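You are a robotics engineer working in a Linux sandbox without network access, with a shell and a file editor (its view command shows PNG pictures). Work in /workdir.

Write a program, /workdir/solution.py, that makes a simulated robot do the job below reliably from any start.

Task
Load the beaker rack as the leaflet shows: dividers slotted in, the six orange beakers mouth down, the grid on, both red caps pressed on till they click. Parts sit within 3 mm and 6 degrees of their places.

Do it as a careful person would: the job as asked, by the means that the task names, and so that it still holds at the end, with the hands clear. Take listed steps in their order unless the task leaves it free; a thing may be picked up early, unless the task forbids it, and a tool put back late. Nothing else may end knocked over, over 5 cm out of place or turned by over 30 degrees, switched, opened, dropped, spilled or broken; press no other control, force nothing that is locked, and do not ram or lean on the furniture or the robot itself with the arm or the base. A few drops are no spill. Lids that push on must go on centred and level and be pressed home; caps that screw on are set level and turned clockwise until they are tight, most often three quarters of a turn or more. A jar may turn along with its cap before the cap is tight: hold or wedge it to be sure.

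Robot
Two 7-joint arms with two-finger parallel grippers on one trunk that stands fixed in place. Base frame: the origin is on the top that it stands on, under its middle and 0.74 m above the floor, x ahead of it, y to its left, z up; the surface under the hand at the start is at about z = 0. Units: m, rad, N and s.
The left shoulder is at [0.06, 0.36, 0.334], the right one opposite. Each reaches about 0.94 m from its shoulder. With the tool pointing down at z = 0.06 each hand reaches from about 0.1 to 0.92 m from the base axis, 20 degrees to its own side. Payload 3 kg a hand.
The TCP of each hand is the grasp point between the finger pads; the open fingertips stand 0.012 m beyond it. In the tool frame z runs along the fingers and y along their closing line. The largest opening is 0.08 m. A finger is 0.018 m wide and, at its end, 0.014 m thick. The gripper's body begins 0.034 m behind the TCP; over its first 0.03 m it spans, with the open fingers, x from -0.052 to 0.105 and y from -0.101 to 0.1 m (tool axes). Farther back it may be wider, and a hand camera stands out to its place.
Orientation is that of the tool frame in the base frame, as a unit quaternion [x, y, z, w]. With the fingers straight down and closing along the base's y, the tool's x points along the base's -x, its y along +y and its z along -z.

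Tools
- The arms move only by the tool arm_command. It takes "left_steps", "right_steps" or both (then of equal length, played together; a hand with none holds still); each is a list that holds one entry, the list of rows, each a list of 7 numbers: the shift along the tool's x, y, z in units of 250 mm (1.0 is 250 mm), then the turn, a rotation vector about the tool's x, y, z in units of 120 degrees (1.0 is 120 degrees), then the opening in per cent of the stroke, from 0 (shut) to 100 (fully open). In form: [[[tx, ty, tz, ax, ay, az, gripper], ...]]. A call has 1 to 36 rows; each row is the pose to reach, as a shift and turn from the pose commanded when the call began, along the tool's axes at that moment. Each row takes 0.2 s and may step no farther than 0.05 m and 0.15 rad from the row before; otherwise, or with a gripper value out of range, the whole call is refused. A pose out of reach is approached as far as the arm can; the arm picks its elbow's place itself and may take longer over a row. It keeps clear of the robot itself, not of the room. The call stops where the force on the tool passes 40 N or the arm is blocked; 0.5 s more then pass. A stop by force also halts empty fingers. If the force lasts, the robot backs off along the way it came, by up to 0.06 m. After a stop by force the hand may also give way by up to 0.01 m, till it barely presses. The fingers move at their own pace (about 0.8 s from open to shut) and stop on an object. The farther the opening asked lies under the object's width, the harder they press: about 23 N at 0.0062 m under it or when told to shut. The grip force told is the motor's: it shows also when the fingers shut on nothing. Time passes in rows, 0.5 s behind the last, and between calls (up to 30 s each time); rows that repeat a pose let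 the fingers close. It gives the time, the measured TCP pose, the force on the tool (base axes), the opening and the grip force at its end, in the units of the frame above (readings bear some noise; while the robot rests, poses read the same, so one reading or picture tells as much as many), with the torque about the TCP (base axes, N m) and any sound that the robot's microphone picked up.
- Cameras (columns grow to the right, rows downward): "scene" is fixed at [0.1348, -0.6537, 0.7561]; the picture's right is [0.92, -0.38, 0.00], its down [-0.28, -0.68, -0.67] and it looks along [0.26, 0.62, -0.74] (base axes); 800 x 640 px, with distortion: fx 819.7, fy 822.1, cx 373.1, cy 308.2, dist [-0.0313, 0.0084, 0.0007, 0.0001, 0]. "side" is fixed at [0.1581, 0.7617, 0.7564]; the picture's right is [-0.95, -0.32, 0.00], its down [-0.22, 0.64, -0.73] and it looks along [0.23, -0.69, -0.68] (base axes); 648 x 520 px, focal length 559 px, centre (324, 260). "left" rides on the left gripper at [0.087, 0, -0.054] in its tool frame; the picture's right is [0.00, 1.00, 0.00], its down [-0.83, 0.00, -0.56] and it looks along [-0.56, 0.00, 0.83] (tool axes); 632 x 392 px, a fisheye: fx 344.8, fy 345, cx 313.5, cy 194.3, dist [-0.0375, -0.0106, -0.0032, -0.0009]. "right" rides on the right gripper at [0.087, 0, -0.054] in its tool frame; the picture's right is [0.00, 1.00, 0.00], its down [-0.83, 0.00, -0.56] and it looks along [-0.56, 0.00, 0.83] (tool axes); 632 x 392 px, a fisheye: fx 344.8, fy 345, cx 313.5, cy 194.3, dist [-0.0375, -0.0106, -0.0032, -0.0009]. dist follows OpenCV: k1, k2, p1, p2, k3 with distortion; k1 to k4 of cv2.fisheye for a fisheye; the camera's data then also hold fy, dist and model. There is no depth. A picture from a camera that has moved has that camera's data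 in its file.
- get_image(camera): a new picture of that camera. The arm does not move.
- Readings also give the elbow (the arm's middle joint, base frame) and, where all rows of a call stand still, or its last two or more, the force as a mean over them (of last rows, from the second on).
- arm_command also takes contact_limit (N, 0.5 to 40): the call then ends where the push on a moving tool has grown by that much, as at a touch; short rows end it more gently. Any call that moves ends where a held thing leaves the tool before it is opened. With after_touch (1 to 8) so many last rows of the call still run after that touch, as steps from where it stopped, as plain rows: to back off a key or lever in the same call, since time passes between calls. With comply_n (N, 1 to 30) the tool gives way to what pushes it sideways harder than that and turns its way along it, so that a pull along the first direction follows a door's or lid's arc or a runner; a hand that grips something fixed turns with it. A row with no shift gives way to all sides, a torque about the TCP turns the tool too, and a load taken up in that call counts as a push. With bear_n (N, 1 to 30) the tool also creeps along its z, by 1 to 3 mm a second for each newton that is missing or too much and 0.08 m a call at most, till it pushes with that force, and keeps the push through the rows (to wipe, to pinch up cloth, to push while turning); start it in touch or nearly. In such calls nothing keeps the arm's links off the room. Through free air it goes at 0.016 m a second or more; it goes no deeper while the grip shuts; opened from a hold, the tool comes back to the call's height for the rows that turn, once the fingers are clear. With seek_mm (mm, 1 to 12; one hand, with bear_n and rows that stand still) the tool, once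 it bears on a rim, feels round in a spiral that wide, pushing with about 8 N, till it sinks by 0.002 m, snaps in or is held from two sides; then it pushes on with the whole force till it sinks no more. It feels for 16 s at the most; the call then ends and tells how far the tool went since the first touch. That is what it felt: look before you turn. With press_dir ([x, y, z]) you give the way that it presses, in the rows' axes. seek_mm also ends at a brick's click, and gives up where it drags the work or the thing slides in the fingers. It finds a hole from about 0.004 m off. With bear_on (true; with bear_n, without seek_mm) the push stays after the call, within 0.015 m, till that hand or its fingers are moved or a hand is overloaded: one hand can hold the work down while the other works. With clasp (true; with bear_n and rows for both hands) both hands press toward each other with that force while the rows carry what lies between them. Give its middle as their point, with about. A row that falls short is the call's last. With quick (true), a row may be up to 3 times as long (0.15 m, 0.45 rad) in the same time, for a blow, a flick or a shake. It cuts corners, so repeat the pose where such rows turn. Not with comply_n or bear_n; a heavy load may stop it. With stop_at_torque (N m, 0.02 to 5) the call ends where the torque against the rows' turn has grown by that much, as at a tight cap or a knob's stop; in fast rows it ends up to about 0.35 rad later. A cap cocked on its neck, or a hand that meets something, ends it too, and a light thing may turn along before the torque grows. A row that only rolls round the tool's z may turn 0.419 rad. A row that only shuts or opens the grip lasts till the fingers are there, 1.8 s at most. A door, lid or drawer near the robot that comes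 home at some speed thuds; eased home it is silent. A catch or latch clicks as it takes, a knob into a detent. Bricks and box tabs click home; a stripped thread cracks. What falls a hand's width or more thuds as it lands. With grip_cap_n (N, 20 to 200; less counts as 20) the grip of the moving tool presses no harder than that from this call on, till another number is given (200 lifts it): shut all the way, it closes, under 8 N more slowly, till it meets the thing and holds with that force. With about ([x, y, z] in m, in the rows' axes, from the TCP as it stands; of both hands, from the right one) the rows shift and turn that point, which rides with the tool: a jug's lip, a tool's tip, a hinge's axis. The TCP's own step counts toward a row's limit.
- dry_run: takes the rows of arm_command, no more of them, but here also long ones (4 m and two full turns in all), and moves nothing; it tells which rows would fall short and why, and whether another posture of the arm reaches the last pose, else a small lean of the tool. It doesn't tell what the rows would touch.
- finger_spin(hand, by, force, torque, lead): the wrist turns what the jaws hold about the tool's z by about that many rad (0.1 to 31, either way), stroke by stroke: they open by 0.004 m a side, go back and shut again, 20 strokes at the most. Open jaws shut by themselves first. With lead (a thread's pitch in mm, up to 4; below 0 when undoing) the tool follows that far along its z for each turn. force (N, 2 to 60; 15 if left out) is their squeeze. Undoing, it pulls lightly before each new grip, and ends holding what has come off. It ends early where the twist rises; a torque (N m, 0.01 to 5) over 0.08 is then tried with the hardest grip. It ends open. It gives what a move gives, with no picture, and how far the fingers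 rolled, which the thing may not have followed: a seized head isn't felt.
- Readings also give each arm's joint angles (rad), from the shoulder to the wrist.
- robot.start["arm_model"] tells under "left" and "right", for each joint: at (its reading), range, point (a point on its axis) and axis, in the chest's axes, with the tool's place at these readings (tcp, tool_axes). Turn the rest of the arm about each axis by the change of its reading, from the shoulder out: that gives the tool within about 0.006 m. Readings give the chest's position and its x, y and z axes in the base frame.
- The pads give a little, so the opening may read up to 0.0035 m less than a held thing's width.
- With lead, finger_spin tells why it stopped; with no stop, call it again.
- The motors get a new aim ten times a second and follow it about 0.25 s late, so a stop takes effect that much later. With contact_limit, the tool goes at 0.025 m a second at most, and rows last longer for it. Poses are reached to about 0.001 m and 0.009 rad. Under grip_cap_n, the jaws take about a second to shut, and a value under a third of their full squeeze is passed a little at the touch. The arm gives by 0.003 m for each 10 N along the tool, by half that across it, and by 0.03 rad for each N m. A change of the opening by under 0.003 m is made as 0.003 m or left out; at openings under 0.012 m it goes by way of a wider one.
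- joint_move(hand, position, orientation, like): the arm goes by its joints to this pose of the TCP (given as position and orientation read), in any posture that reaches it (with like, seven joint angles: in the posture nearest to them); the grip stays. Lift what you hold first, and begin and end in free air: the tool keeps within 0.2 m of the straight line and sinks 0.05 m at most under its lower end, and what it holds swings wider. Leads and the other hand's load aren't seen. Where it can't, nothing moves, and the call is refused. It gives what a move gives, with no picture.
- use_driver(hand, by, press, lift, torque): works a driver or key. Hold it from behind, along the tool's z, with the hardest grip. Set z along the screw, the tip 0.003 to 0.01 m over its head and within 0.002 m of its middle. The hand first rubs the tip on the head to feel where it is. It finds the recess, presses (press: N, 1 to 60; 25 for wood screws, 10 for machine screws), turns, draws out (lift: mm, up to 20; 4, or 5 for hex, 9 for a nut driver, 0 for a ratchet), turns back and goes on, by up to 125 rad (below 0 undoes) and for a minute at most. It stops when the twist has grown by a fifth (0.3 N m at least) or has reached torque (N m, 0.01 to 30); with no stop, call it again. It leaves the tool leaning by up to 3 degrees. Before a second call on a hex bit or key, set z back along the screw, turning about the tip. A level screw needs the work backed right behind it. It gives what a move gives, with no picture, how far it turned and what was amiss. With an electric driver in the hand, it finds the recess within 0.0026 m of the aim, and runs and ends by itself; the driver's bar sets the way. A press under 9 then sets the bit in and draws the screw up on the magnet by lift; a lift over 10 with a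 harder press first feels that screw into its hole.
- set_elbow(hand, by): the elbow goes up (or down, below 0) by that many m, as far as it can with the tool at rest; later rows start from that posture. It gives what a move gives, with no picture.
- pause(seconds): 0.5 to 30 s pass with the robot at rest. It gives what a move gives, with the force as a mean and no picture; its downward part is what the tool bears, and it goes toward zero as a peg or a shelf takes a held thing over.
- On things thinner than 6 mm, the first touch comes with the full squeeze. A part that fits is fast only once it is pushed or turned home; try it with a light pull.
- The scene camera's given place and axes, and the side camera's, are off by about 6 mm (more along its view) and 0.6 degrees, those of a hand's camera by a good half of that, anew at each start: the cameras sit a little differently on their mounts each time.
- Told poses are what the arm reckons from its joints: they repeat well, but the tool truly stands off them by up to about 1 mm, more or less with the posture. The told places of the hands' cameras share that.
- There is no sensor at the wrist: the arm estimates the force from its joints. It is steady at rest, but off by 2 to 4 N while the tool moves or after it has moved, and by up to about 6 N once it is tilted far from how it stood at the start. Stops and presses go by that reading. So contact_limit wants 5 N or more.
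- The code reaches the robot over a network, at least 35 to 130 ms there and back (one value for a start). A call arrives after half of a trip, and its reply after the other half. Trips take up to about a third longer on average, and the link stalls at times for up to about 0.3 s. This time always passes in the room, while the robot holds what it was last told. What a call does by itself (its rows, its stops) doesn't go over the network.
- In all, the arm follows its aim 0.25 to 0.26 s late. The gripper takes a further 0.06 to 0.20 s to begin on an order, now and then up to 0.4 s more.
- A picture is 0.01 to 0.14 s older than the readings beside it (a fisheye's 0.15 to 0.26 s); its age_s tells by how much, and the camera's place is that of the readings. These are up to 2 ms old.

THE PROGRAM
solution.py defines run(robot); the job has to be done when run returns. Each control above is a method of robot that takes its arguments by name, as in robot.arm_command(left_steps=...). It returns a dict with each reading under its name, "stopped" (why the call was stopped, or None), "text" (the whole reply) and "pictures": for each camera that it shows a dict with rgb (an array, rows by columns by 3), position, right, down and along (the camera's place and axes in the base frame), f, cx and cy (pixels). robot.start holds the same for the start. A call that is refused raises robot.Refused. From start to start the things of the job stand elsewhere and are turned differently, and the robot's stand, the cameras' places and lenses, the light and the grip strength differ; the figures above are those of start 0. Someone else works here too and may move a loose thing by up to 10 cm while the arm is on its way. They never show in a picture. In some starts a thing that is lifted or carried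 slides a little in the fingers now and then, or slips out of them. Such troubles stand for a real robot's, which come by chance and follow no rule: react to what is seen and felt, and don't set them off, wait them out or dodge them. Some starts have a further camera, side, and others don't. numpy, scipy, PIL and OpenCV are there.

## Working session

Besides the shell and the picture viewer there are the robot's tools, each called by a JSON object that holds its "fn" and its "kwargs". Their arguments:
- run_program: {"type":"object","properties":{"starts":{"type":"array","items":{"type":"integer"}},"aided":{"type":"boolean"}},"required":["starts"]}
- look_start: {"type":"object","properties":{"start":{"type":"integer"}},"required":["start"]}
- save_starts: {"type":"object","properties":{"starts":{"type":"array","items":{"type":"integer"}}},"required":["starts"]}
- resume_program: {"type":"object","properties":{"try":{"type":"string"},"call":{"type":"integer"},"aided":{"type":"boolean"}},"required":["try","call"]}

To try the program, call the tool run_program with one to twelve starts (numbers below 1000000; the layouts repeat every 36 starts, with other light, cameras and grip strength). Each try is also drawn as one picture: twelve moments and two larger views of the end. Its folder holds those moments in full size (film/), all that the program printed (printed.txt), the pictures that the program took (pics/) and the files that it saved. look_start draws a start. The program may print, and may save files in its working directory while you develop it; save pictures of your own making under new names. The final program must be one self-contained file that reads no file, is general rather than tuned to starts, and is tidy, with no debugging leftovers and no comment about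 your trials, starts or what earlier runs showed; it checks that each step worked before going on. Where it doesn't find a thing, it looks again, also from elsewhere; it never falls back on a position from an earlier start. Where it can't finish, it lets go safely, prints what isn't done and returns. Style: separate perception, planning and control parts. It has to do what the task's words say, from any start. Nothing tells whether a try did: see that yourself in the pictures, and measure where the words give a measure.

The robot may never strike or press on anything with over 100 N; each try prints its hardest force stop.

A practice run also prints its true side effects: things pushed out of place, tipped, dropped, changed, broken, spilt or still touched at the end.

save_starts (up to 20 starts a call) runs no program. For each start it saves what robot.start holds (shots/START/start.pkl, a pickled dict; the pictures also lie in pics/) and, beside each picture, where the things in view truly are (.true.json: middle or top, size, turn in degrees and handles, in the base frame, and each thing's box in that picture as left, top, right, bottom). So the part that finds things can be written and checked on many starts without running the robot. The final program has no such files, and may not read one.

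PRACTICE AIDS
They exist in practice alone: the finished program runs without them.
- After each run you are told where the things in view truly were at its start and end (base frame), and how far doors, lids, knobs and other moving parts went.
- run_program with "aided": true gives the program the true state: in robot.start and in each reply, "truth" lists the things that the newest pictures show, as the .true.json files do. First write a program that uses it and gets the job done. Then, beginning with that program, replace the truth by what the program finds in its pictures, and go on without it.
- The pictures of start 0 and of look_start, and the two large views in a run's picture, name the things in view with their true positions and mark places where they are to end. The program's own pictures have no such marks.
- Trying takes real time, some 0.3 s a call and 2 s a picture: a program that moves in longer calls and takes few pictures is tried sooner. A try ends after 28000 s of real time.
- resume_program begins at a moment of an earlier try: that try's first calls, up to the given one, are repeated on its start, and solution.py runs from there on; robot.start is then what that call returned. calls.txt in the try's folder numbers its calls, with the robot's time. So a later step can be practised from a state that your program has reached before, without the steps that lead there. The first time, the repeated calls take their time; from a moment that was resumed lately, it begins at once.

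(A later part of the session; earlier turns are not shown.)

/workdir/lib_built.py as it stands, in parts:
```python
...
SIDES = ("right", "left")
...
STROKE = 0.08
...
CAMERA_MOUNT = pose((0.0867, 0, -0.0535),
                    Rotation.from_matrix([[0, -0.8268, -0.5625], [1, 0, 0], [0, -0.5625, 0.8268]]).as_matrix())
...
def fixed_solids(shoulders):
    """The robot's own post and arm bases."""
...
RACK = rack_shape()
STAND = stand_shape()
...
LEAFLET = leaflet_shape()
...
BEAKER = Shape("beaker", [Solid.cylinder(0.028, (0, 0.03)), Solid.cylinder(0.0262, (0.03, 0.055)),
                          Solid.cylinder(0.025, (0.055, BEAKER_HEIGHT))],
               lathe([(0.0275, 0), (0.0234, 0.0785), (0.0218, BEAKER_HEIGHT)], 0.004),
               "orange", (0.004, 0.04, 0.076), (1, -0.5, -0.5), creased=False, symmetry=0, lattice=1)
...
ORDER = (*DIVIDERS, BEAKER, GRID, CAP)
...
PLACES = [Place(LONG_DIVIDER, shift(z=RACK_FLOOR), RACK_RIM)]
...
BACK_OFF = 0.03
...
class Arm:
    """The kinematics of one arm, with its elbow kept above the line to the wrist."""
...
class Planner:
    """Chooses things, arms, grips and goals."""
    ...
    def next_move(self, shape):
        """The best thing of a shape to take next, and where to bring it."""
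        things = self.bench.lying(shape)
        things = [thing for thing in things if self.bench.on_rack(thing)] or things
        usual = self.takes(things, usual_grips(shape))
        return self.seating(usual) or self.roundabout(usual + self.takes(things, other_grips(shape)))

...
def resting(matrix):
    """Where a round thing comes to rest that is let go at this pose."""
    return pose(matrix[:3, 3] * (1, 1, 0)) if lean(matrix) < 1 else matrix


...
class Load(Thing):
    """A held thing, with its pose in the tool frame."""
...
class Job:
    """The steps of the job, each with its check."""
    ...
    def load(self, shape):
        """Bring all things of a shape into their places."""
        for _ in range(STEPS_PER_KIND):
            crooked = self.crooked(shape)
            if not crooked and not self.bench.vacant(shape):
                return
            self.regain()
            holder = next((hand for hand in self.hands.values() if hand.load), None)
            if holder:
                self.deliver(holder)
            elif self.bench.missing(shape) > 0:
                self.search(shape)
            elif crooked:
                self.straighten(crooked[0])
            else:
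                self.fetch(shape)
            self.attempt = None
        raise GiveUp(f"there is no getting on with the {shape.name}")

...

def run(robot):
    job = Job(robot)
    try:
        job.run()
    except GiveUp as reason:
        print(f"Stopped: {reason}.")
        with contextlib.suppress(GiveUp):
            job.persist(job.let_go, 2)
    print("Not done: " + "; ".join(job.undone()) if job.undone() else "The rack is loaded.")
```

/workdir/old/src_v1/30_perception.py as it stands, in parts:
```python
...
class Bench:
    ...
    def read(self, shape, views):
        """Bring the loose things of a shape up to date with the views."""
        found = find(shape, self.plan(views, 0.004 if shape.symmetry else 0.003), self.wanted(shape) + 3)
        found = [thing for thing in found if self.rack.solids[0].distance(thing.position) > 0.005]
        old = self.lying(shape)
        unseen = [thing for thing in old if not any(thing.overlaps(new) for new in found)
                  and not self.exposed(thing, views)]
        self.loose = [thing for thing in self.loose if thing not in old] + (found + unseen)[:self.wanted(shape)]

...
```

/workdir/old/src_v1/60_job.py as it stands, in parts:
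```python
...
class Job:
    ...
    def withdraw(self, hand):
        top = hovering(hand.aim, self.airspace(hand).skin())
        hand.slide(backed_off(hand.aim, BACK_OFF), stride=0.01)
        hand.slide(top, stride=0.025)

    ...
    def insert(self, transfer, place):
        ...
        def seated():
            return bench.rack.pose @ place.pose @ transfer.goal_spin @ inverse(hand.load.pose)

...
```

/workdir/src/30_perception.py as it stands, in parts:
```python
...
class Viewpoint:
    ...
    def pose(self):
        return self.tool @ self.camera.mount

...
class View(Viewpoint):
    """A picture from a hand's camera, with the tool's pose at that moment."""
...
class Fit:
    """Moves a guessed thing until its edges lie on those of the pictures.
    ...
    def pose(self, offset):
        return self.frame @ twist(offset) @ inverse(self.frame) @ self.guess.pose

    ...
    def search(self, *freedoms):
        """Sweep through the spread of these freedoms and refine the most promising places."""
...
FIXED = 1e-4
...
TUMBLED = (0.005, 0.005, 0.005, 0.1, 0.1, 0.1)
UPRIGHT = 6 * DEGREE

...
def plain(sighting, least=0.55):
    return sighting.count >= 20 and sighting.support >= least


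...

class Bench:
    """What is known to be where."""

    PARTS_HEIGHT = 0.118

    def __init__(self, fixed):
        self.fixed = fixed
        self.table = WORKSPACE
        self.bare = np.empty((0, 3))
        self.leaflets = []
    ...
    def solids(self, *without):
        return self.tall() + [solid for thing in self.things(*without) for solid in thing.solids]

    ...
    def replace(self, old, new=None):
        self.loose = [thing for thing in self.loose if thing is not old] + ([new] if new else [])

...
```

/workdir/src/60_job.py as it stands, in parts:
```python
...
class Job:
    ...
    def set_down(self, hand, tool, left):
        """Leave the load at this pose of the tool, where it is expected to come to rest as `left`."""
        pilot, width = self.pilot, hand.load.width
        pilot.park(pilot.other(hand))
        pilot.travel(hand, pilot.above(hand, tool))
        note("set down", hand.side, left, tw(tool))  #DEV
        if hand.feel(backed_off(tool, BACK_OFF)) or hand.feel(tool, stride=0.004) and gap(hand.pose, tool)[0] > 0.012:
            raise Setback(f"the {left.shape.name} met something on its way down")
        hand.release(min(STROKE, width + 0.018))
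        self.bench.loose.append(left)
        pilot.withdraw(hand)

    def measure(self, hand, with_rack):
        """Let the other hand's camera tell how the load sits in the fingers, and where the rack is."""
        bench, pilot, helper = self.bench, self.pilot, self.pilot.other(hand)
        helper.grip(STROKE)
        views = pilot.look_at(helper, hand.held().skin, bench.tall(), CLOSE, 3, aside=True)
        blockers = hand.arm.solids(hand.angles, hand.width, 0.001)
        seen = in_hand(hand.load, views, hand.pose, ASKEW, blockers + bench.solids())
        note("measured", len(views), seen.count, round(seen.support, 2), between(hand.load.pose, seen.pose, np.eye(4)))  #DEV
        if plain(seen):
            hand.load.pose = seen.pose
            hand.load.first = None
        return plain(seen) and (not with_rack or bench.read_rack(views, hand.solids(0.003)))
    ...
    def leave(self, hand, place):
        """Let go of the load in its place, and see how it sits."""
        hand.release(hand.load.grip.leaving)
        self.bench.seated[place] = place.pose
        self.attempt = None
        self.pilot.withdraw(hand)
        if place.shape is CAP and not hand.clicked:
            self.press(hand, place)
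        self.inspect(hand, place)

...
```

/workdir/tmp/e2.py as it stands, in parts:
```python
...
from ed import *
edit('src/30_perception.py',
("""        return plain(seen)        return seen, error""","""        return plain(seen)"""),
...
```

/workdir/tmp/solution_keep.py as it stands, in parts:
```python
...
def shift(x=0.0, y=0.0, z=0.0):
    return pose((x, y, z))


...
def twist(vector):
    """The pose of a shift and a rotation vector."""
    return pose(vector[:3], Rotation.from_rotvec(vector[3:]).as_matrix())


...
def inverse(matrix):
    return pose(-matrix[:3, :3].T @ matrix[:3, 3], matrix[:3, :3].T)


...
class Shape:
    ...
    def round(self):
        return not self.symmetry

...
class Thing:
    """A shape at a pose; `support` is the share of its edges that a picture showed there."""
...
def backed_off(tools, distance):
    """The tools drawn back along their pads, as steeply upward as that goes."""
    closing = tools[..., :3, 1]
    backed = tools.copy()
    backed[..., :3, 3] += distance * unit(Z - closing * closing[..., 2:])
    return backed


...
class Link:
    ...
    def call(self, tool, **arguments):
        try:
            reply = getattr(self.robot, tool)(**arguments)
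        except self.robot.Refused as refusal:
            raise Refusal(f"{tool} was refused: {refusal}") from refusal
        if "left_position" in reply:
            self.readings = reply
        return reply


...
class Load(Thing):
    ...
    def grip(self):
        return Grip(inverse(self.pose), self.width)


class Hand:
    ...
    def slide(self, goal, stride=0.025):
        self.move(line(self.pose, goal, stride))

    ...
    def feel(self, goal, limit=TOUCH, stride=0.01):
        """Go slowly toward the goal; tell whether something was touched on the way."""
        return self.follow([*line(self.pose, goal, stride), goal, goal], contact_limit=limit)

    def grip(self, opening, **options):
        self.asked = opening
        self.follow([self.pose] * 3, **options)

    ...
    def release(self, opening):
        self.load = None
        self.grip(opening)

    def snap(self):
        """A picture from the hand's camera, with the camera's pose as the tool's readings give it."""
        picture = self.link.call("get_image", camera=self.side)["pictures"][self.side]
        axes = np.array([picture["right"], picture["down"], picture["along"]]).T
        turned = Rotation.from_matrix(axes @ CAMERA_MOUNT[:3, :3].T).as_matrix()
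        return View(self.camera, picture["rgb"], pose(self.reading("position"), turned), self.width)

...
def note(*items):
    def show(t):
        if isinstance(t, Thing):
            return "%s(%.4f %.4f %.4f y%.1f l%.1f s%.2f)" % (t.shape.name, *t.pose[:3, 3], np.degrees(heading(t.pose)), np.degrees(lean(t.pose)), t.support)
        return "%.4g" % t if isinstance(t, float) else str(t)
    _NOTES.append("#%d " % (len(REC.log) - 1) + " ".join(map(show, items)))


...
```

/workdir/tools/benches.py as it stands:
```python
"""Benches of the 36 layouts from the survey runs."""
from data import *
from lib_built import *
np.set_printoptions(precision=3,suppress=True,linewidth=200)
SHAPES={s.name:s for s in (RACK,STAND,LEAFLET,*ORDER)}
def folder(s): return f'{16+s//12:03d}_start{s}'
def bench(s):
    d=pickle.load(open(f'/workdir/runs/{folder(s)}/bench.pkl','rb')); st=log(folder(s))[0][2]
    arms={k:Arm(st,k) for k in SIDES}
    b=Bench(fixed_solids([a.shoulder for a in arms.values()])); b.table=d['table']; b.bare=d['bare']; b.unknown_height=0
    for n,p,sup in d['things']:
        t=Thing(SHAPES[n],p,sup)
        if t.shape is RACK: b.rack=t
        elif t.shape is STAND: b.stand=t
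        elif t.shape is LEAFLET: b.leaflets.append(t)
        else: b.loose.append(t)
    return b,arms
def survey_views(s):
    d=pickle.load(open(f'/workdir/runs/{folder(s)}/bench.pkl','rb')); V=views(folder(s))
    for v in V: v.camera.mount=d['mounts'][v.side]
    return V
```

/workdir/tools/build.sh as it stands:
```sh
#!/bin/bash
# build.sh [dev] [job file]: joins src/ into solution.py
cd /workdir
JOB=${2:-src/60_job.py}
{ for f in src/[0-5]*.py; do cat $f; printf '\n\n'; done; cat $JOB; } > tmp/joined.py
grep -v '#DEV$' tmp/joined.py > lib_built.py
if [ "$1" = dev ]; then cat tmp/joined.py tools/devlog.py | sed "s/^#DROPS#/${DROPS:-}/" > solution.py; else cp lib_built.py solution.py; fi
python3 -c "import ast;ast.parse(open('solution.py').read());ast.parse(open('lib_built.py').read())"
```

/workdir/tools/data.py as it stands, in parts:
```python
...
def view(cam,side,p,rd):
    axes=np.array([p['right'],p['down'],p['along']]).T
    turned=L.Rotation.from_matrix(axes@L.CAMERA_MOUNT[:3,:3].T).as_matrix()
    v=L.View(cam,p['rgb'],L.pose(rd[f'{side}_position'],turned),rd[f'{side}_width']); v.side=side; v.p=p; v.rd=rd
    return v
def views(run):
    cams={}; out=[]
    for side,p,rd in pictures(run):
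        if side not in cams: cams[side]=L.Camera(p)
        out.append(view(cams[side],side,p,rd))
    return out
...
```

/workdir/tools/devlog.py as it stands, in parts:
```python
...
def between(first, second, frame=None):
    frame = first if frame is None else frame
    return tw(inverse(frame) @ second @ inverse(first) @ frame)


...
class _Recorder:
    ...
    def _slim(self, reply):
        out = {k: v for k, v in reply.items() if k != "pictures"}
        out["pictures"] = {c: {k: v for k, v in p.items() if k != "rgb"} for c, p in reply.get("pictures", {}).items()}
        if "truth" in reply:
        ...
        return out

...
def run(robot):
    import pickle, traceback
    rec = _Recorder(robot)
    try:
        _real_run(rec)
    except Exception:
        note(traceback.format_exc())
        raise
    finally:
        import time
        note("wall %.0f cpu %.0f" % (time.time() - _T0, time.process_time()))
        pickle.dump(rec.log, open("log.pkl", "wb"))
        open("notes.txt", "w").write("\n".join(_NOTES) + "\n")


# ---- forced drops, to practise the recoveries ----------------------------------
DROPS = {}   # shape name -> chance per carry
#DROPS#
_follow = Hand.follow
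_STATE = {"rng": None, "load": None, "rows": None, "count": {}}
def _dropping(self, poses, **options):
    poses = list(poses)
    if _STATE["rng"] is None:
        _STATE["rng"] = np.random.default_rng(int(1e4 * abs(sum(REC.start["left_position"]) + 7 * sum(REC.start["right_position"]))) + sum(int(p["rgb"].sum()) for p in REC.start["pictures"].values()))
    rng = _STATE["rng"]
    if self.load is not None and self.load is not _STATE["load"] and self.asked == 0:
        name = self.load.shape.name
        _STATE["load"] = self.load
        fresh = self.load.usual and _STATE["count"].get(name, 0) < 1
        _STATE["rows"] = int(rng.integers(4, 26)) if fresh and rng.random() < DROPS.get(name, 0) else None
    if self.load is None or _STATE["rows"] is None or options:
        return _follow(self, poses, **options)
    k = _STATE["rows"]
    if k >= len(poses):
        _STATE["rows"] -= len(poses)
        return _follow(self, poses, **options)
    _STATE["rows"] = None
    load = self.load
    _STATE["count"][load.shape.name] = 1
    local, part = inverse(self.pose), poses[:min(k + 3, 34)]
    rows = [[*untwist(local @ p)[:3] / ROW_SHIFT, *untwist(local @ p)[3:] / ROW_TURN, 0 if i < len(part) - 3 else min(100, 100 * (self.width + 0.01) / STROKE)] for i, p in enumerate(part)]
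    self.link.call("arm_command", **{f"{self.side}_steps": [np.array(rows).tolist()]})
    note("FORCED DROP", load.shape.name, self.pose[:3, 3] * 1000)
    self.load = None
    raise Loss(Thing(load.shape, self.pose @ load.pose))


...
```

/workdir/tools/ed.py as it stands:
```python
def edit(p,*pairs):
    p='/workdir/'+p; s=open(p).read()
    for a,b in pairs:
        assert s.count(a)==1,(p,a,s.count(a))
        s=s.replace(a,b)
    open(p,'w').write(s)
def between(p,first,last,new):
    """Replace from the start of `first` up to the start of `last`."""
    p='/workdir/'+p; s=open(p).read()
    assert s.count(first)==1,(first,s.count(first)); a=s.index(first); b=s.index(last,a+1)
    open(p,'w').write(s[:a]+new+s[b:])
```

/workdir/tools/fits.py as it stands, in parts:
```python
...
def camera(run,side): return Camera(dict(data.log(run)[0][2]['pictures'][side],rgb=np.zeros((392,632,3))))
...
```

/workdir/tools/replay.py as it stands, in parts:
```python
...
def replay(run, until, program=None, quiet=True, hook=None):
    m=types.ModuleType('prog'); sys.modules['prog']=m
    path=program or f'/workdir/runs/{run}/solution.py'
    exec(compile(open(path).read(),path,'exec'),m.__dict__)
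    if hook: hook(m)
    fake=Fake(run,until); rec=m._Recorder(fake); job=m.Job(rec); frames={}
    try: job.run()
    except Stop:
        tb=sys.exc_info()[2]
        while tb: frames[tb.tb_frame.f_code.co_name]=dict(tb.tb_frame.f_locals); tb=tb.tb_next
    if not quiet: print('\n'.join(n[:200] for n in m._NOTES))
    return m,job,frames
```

```bash
cd /workdir; export OMP_NUM_THREADS=1 OPENBLAS_NUM_THREADS=1; cat > tmp/e3.py <<'EOF'
import sys; sys.path.insert(0,'tools')
from ed import *
edit('src/30_perception.py',
("""class Bench:
""","""def clings(load, view, low):
    \"\"\"Whether a thing that was let go with the tool at `low` has come along with a finger.\"\"\"
    left, along = (Fit(Thing(load.shape, tool @ load.pose), [view], CLINGING, frame=tool).search(0, 1, 2)
                   for tool in (low, view.tool))
    note("  clings", round(left.support, 2), round(along.support, 2), along.count)  #DEV
    return plain(along, max(0.55, left.support))


class Bench:
"""),
("UPRIGHT = 6","CLINGING = (0.002, 0.006, 0.002, 0.03, 0.03, FIXED)\nUPRIGHT = 6"))
edit('src/60_job.py',
("""        hand.release(min(STROKE, width + 0.018))
        self.bench.loose.append(left)
        pilot.withdraw(hand)
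""","""        self.bench.loose.append(left)
        self.shed(hand, min(STROKE, width + 0.015))

    def shed(self, hand, opening):
        \"\"\"Open the fingers and rise; a beaker that clings to a pad is pushed down to strip it off.\"\"\"
        load, low = hand.load, hand.pose
        hand.release(opening)
        for dip in (0.004, 0.007) if load.shape is BEAKER else ():
            hand.slide(backed_off(low, 0.012))
            if not clings(load, hand.snap(), low):
                break
            hand.feel(backed_off(low, -dip))
        self.pilot.withdraw(hand)
"""),
("""        hand.release(hand.load.grip.leaving)
        self.bench.seated[place] = place.pose
        self.attempt = None
        self.pilot.withdraw(hand)
""","""        self.bench.seated[place] = place.pose
        self.attempt = None
        self.shed(hand, hand.load.grip.leaving)
"""))
EOF
python3 tmp/e3.py && tools/build.sh dev; grep " cal " runs/024_start35/notes.txt; ls runs/025_start35/pics; cat > tmp/cl.py <<'EOF'
import sys; sys.path.insert(0,'tools'); sys.path.insert(0,'.')
import json,glob,cv2,re,numpy as np, lib_built as L, data
l=[l for l in open('runs/024_start35/notes.txt') if 'cal left' in l][0]
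m=np.array(re.search(r'\[(.*)\]',l).group(1).split(),float)/np.repeat([1e3,57.3],3)
lg=data.log('024_start35'); r=lg[218][2]; low=L.pose(r['left_position'],L.Rotation.from_quat(r['left_orientation']).as_matrix())
load=L.Thing(L.BEAKER,L.inverse(low)@L.shift(0.2085,0.0725,0.009))
cam=[v for v in data.views('024_start35')[:4] if v.side=='left'][0].camera; cam.mount=L.CAMERA_MOUNT@L.twist(m)
for f in sorted(glob.glob('runs/025_start35/pics/*left.png')):
    p=json.load(open(f[:-4]+'.json')); axes=np.array([p['right'],p['down'],p['along']]).T
    C=L.pose(p['position'],L.Rotation.from_matrix(axes).as_matrix()); tool=C@L.inverse(L.CAMERA_MOUNT)
    v=L.View(cam,cv2.imread(f)[...,::-1].copy(),tool,0.056)
    a,b=(L.Fit(L.Thing(load.shape,t@load.pose),[v],L.CLINGING,frame=t).search(0,1,2) for t in (low,v.tool))
    print(f[-14:],tool[:3,3].round(4),round(a.support,2),round(b.support,2),b.count,a.pose[:3,3].round(4),b.pose[:3,3].round(4))
EOF
python3 tmp/cl.py
```

```text
#35 cal left rack(0.2015 -0.0038 0.0023 y56.4 l1.2 s0.00) [0.5 3.6 -3.2 -0.0 0.2 -0.2] 6
#57 cal right rack(0.2010 -0.0036 0.0024 y56.3 l1.3 s0.00) [1.6 2.0 -2.0 -0.1 0.1 -0.1] 6
256_left.json
256_left.png
258_left.json
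258_left.png
260_left.json
260_left.png
263_left.json
263_left.png
266_left.json
266_left.png
269_left.json
269_left.png
272_left.json
272_left.png
s/256_left.png [0.2079 0.0728 0.085 ] 0.51 0.51 82 [0.2096 0.0707 0.0084] [0.2096 0.0707 0.0084]
s/258_left.png [0.2079 0.0728 0.0849] 0.49 0.5 74 [0.2068 0.0721 0.009 ] [0.2068 0.0722 0.009 ]
s/260_left.png [0.2083 0.0724 0.0965] 0.37 0.48 75 [0.208  0.0736 0.0108] [0.2045 0.069  0.0195]
s/263_left.png [0.2083 0.0727 0.085 ] 0.51 0.54 82 [0.2117 0.0714 0.009 ] [0.2117 0.0714 0.009 ]
s/266_left.png [0.2078 0.0725 0.0965] 0.25 0.49 73 [0.2049 0.0702 0.0111] [0.2049 0.0686 0.0197]
s/269_left.png [0.2082 0.0731 0.081 ] 0.52 0.52 82 [0.2075 0.0744 0.007 ] [0.2076 0.0744 0.007 ]
s/272_left.png [0.208  0.0725 0.0969] 0.59 0.45 82 [0.2081 0.0754 0.0071] [0.2074 0.0724 0.0203]
```

```bash
cd /workdir; export OMP_NUM_THREADS=1 OPENBLAS_NUM_THREADS=1; cat > tmp/e4.py <<'EOF'
import sys; sys.path.insert(0,'tools')
from ed import *
between('src/30_perception.py','def clings(load','class Bench:','''def clings(load, view, blockers):
    """Whether a thing that was let go still hangs on one of the fingers."""
    seen = Fit(Thing(load.shape, view.tool @ load.pose), [view], CLINGING, blockers, view.tool).search(0, 1, 2)
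    note("  clings", round(seen.support, 2), seen.count)  #DEV
    return plain(seen, 0.45)


''')
edit('src/60_job.py',
("""        self.shed(hand, min(STROKE, width + 0.015))

    def shed(self, hand, opening):
""","""        self.shed(hand, min(STROKE, width + 0.015), left)

    def shed(self, hand, opening, left):
"""),
("""            hand.slide(backed_off(low, 0.012))
            if not clings(load, hand.snap(), low):
""","""            hand.slide(backed_off(low, BACK_OFF), 0.008)
            if not clings(load, hand.snap(), self.bench.solids(left)):
"""),
("self.shed(hand, hand.load.grip.leaving)","self.shed(hand, hand.load.grip.leaving, place)"),
("""            crooked = self.crooked(shape)
""","""            snapshot(self)  #DEV
            crooked = self.crooked(shape)
"""),
)
edit('tools/devlog.py',
("""def run(robot):
    import pickle, traceback
    rec = _Recorder(robot)
""","""STATES = {}
SHAPES = {s.name: s for s in (RACK, STAND, LEAFLET, *ORDER)}
RESUME = None
KINDS = None
DROPS = {}   # shape name -> chance per carry
#DROPS#


def snapshot(job):
    b, T = job.bench, lambda t: t and (t.shape.name, t.pose)
    loads = {s: dict(vars(h.load), shape=h.load.shape.name, taken=T(h.load.taken), first=None) for s, h in job.hands.items() if h.load}
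    STATES[len(REC.log) - 1] = dict(
        table=b.table, bare=b.bare, leaflets=[T(t) for t in b.leaflets], rack=T(b.rack), stand=T(b.stand), loose=[T(t) for t in b.loose],
        seated={PLACES.index(p): v for p, v in b.seated.items()}, shunned=list(job.planner.shunned), loads=loads,
        lost={k.name: v for k, v in job.lost.items()}, start={k: v for k, v in REC.start.items() if k in ("arm_model", "chest position", "chest axes")},
        hands={s: (h.camera.mount, h.camera.gains, h.asked) for s, h in job.hands.items()})


def restore(job):
    s, b, T = RESUME, job.bench, lambda t: t and Thing(SHAPES[t[0]], t[1])
    b.table, b.bare, b.leaflets, b.rack, b.stand = s["table"], s["bare"], [T(t) for t in s["leaflets"]], T(s["rack"]), T(s["stand"])
    b.loose, b.seated, b.unknown_height = [T(t) for t in s["loose"]], {PLACES[k]: v for k, v in s["seated"].items()}, 0
    job.planner.shunned, job.lost = s["shunned"], {SHAPES[k]: v for k, v in s["lost"].items()}
    for side, hand in job.hands.items():
        hand.camera.mount, hand.camera.gains, hand.asked = s["hands"][side]
        if side in s["loads"]:
            d = s["loads"][side]
            hand.load = Load(**dict(d, shape=SHAPES[d["shape"]], taken=T(d["taken"])))


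_load = Job.load
Job.load = lambda self, shape: _load(self, shape) if KINDS is None or shape.name in KINDS else None


def run(robot):
    import pickle, traceback
    rec = _Recorder(robot)
    if RESUME:
        rec.start = dict(rec.start, **RESUME["start"], pictures={s: robot.get_image(camera=s)["pictures"][s] for s in SIDES})
        rec.log[0] = ("start", {}, rec._slim(rec.start))
        Job.survey = restore
"""),
("""        pickle.dump(rec.log, open("log.pkl", "wb"))
""","""        pickle.dump(rec.log, open("log.pkl", "wb"))
        pickle.dump(STATES, open("states.pkl", "wb"))
"""),
("""DROPS = {}   # shape name -> chance per carry
#DROPS#
_follow""","_follow"),
("""fresh = self.load.usual and _STATE["count"].get(name, 0) < 1""","""fresh = self.load.usual and _STATE["count"].get(name, 0) < DROPS.get("most", 1) and abs(self.pose[2, 3] - self.load.source[2, 3]) < 0.001 and not getattr(self.load, "nudged", False)"""),
("""    _STATE["count"][load.shape.name] = 1
""","""    _STATE["count"][load.shape.name] = _STATE["count"].get(load.shape.name, 0) + 1
"""),
("""    if self.load is None or _STATE["rows"] is None or options:
""","""    if self.load is None or options:
        _STATE["rows"] = None if "contact_limit" in options else _STATE["rows"]
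    if self.load is None or _STATE["rows"] is None or options or self.pose[2, 3] + 0.004 > poses[-1][2, 3] and len(poses) < 7:
"""),
)
EOF
python3 tmp/e4.py; cat > tools/build.sh <<'EOF'
#!/bin/bash
# build.sh [dev] [job file]: joins src/ into solution.py.  SET='python lines' and FROM='run call' are for dev builds.
cd /workdir
JOB=${2:-src/60_job.py}
{ for f in src/[0-5]*.py; do cat $f; printf '\n\n'; done; cat $JOB; } > tmp/joined.py
grep -v '#DEV$' tmp/joined.py > lib_built.py
if [ "$1" = dev ]; then python3 - <<'PY'
import os,pickle,base64
extra=os.environ.get('SET','')
if os.environ.get('FROM'):
    run,call=os.environ['FROM'].split(); states=pickle.load(open(f'runs/{run}/states.pkl','rb'))
    call=max(k for k in states if k<=int(call)); print('resume at call',call)
    extra+='\nRESUME = __import__("pickle").loads(__import__("base64").b64decode(%r))'%base64.b64encode(pickle.dumps(states[call]))
open('solution.py','w').write(open('tmp/joined.py').read()+open('tools/devlog.py').read().replace('#DROPS#',extra))
PY
else cp lib_built.py solution.py; fi
python3 -c "import ast;ast.parse(open('solution.py').read());ast.parse(open('lib_built.py').read())"
EOF
cat > tools/state.py <<'EOF'
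import pickle, lib_built as L
def load(name, call=None):
    if call is None: s=pickle.load(open(f'/workdir/tmp/state_{name}.pkl','rb'))
    else:
        S=pickle.load(open(f'/workdir/runs/{name}/states.pkl','rb')); s=S[max(k for k in S if k<=call)]
    S={x.name:x for x in (L.RACK,L.STAND,L.LEAFLET,*L.ORDER)}
    T=lambda t:L.Thing(S[t[0]],t[1])
    arms={side:L.Arm(s['start'],side) for side in L.SIDES}
    b=L.Bench(L.fixed_solids([a.shoulder for a in arms.values()]))
    b.table,b.bare,b.leaflets,b.rack,b.stand,b.loose=s['table'],s['bare'],[T(t) for t in s['leaflets']],T(s['rack']),T(s['stand']),[T(t) for t in s['loose']]
    b.seated={L.PLACES[k]:v for k,v in s['seated'].items()}; b.unknown_height=0
    P=L.Planner(arms,b); P.shunned=s['shunned']
    return b,arms,P,s
EOF
tools/build.sh dev; head -5 runs/024_start35/calls.txt; sed -n 218,221p runs/024_start35/calls.txt | cut -c1-100; cat > tmp/w3.py <<'EOF'
import sys,time; sys.path.insert(0,'tools'); sys.path.insert(0,'.')
from why import *
import state
b,arms,P,s=state.load('024_start1_9999')
t0=time.time()
for k in range(4):
    m=P.next_move(BEAKER)
    print(m and (m.take.side,round(m.mark,2),m.place is not None,m.goal[:3,3],m.goal[:3,2]),time.time()-t0)
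    if not m or m.place: break
    b.replace(m.take.thing,Thing(BEAKER,resting(m.goal)))
EOF
timeout 500 python3 tmp/w3.py; cd tools; PYTHONPATH=/workdir timeout 500 python3 plan.py 4 16 34
```

```text
1 1.7 s arm_command
2 3.2 s arm_command
3 6.3 s joint_move
4 7.8 s joint_move
5 9.0 s arm_command
218 440.6 s arm_command
219 442.0 s arm_command
220 444.7 s arm_command
221 446.3 s arm_command
('right', np.float64(3.57), False, array([ 0.392, -0.446,  0.029]), array([-0.999,  0.   , -0.052])) 0.8584568500518799
('right', np.float64(3.09), False, array([ 0.393, -0.449,  0.007]), array([-0.227,  0.083,  0.97 ])) 2.6569771766662598
('right', np.float64(5.04), True, array([ 0.36 , -0.287,  0.007]), array([ 0.001, -0.001,  1.   ])) 3.8711090087890625Traceback (most recent call last):
  File "/workdir/tools/plan.py", line 3, in <module>
    from benches import *
  File "/workdir/tools/benches.py", line 2, in <module>
    from data import *
  File "/workdir/tools/data.py", line 2, in <module>
    import pickle, glob, json, cv2, numpy as np, sys
ModuleNotFoundError: No module named 'cv2'
```

```bash
cd /workdir; ls; wc -l src/*.py; cat tools/build.sh; cat tools/plan.py
```

```text
lib_built.py
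old
pics
runs
shots
solution.py
src
start0
tmp
tools
    47 src/00_head.py
   169 src/10_geometry.py
   269 src/20_shapes.py
   633 src/30_perception.py
   580 src/40_planning.py
   248 src/50_control.py
   479 src/60_job.py
  2425 total
#!/bin/bash
# build.sh [dev] [job file]: joins src/ into solution.py.  SET='python lines' and FROM='run call' are for dev builds.
cd /workdir
JOB=${2:-src/60_job.py}
{ for f in src/[0-5]*.py; do cat $f; printf '\n\n'; done; cat $JOB; } > tmp/joined.py
grep -v '#DEV$' tmp/joined.py > lib_built.py
if [ "$1" = dev ]; then python3 - <<'PY'
import os,pickle,base64
extra=os.environ.get('SET','')
if os.environ.get('FROM'):
    run,call=os.environ['FROM'].split(); states=pickle.load(open(f'runs/{run}/states.pkl','rb'))
    call=max(k for k in states if k<=int(call)); print('resume at call',call)
    extra+='\nRESUME = __import__("pickle").loads(__import__("base64").b64decode(%r))'%base64.b64encode(pickle.dumps(states[call]))
open('solution.py','w').write(open('tmp/joined.py').read()+open('tools/devlog.py').read().replace('#DROPS#',extra))
PY
else cp lib_built.py solution.py; fi
python3 -c "import ast;ast.parse(open('solution.py').read());ast.parse(open('lib_built.py').read())"
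"""Plans whole jobs offline on the surveyed benches."""
import os,time
from benches import *
import lib_built as L
if os.environ.get('PARK'):
    az=float(os.environ['PARK'])*DEGREE
    L.parking=lambda arm:(lambda sg:pose((arm.shoulder[0]+0.4*math.cos(az),arm.shoulder[1]+sg*0.4*math.sin(az),0.34))@downward(az*sg))(np.sign(arm.shoulder[1]))
def plan(s):
    b,arms=bench(s); t1=time.time(); out=[]; P=Planner(arms,b)
    for shape in ORDER:
        while b.vacant(shape) and len(out)<18:
            t=P.next_move(shape) if b.lying(shape) else None
            if t is None: out.append('NONE '+shape.name+str([x.middle[:2] for x in b.lying(shape)])); b.seated.update({p:p.pose for p in b.vacant(shape)}); b.loose=[x for x in b.loose if x.shape is not shape]; break
            g=t.take.grip.tool; out.append('%s%s%.0f %.1f'%(t.take.side[0].upper(),shape.name[0],np.degrees(np.arcsin(g[2,0])),t.mark))
            b.replace(t.take.thing)
            if t.place: b.seated[t.place]=t.place.pose
            else: out[-1]+=' RELAY%s'%t.take.thing.middle[:2]; b.loose.append(Thing(shape,resting(t.goal)))
    print(s,'|'.join(out),'%.0fs'%(time.time()-t1),flush=True)
if __name__=='__main__':
    for s in sys.argv[1:]: plan(int(s))
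```

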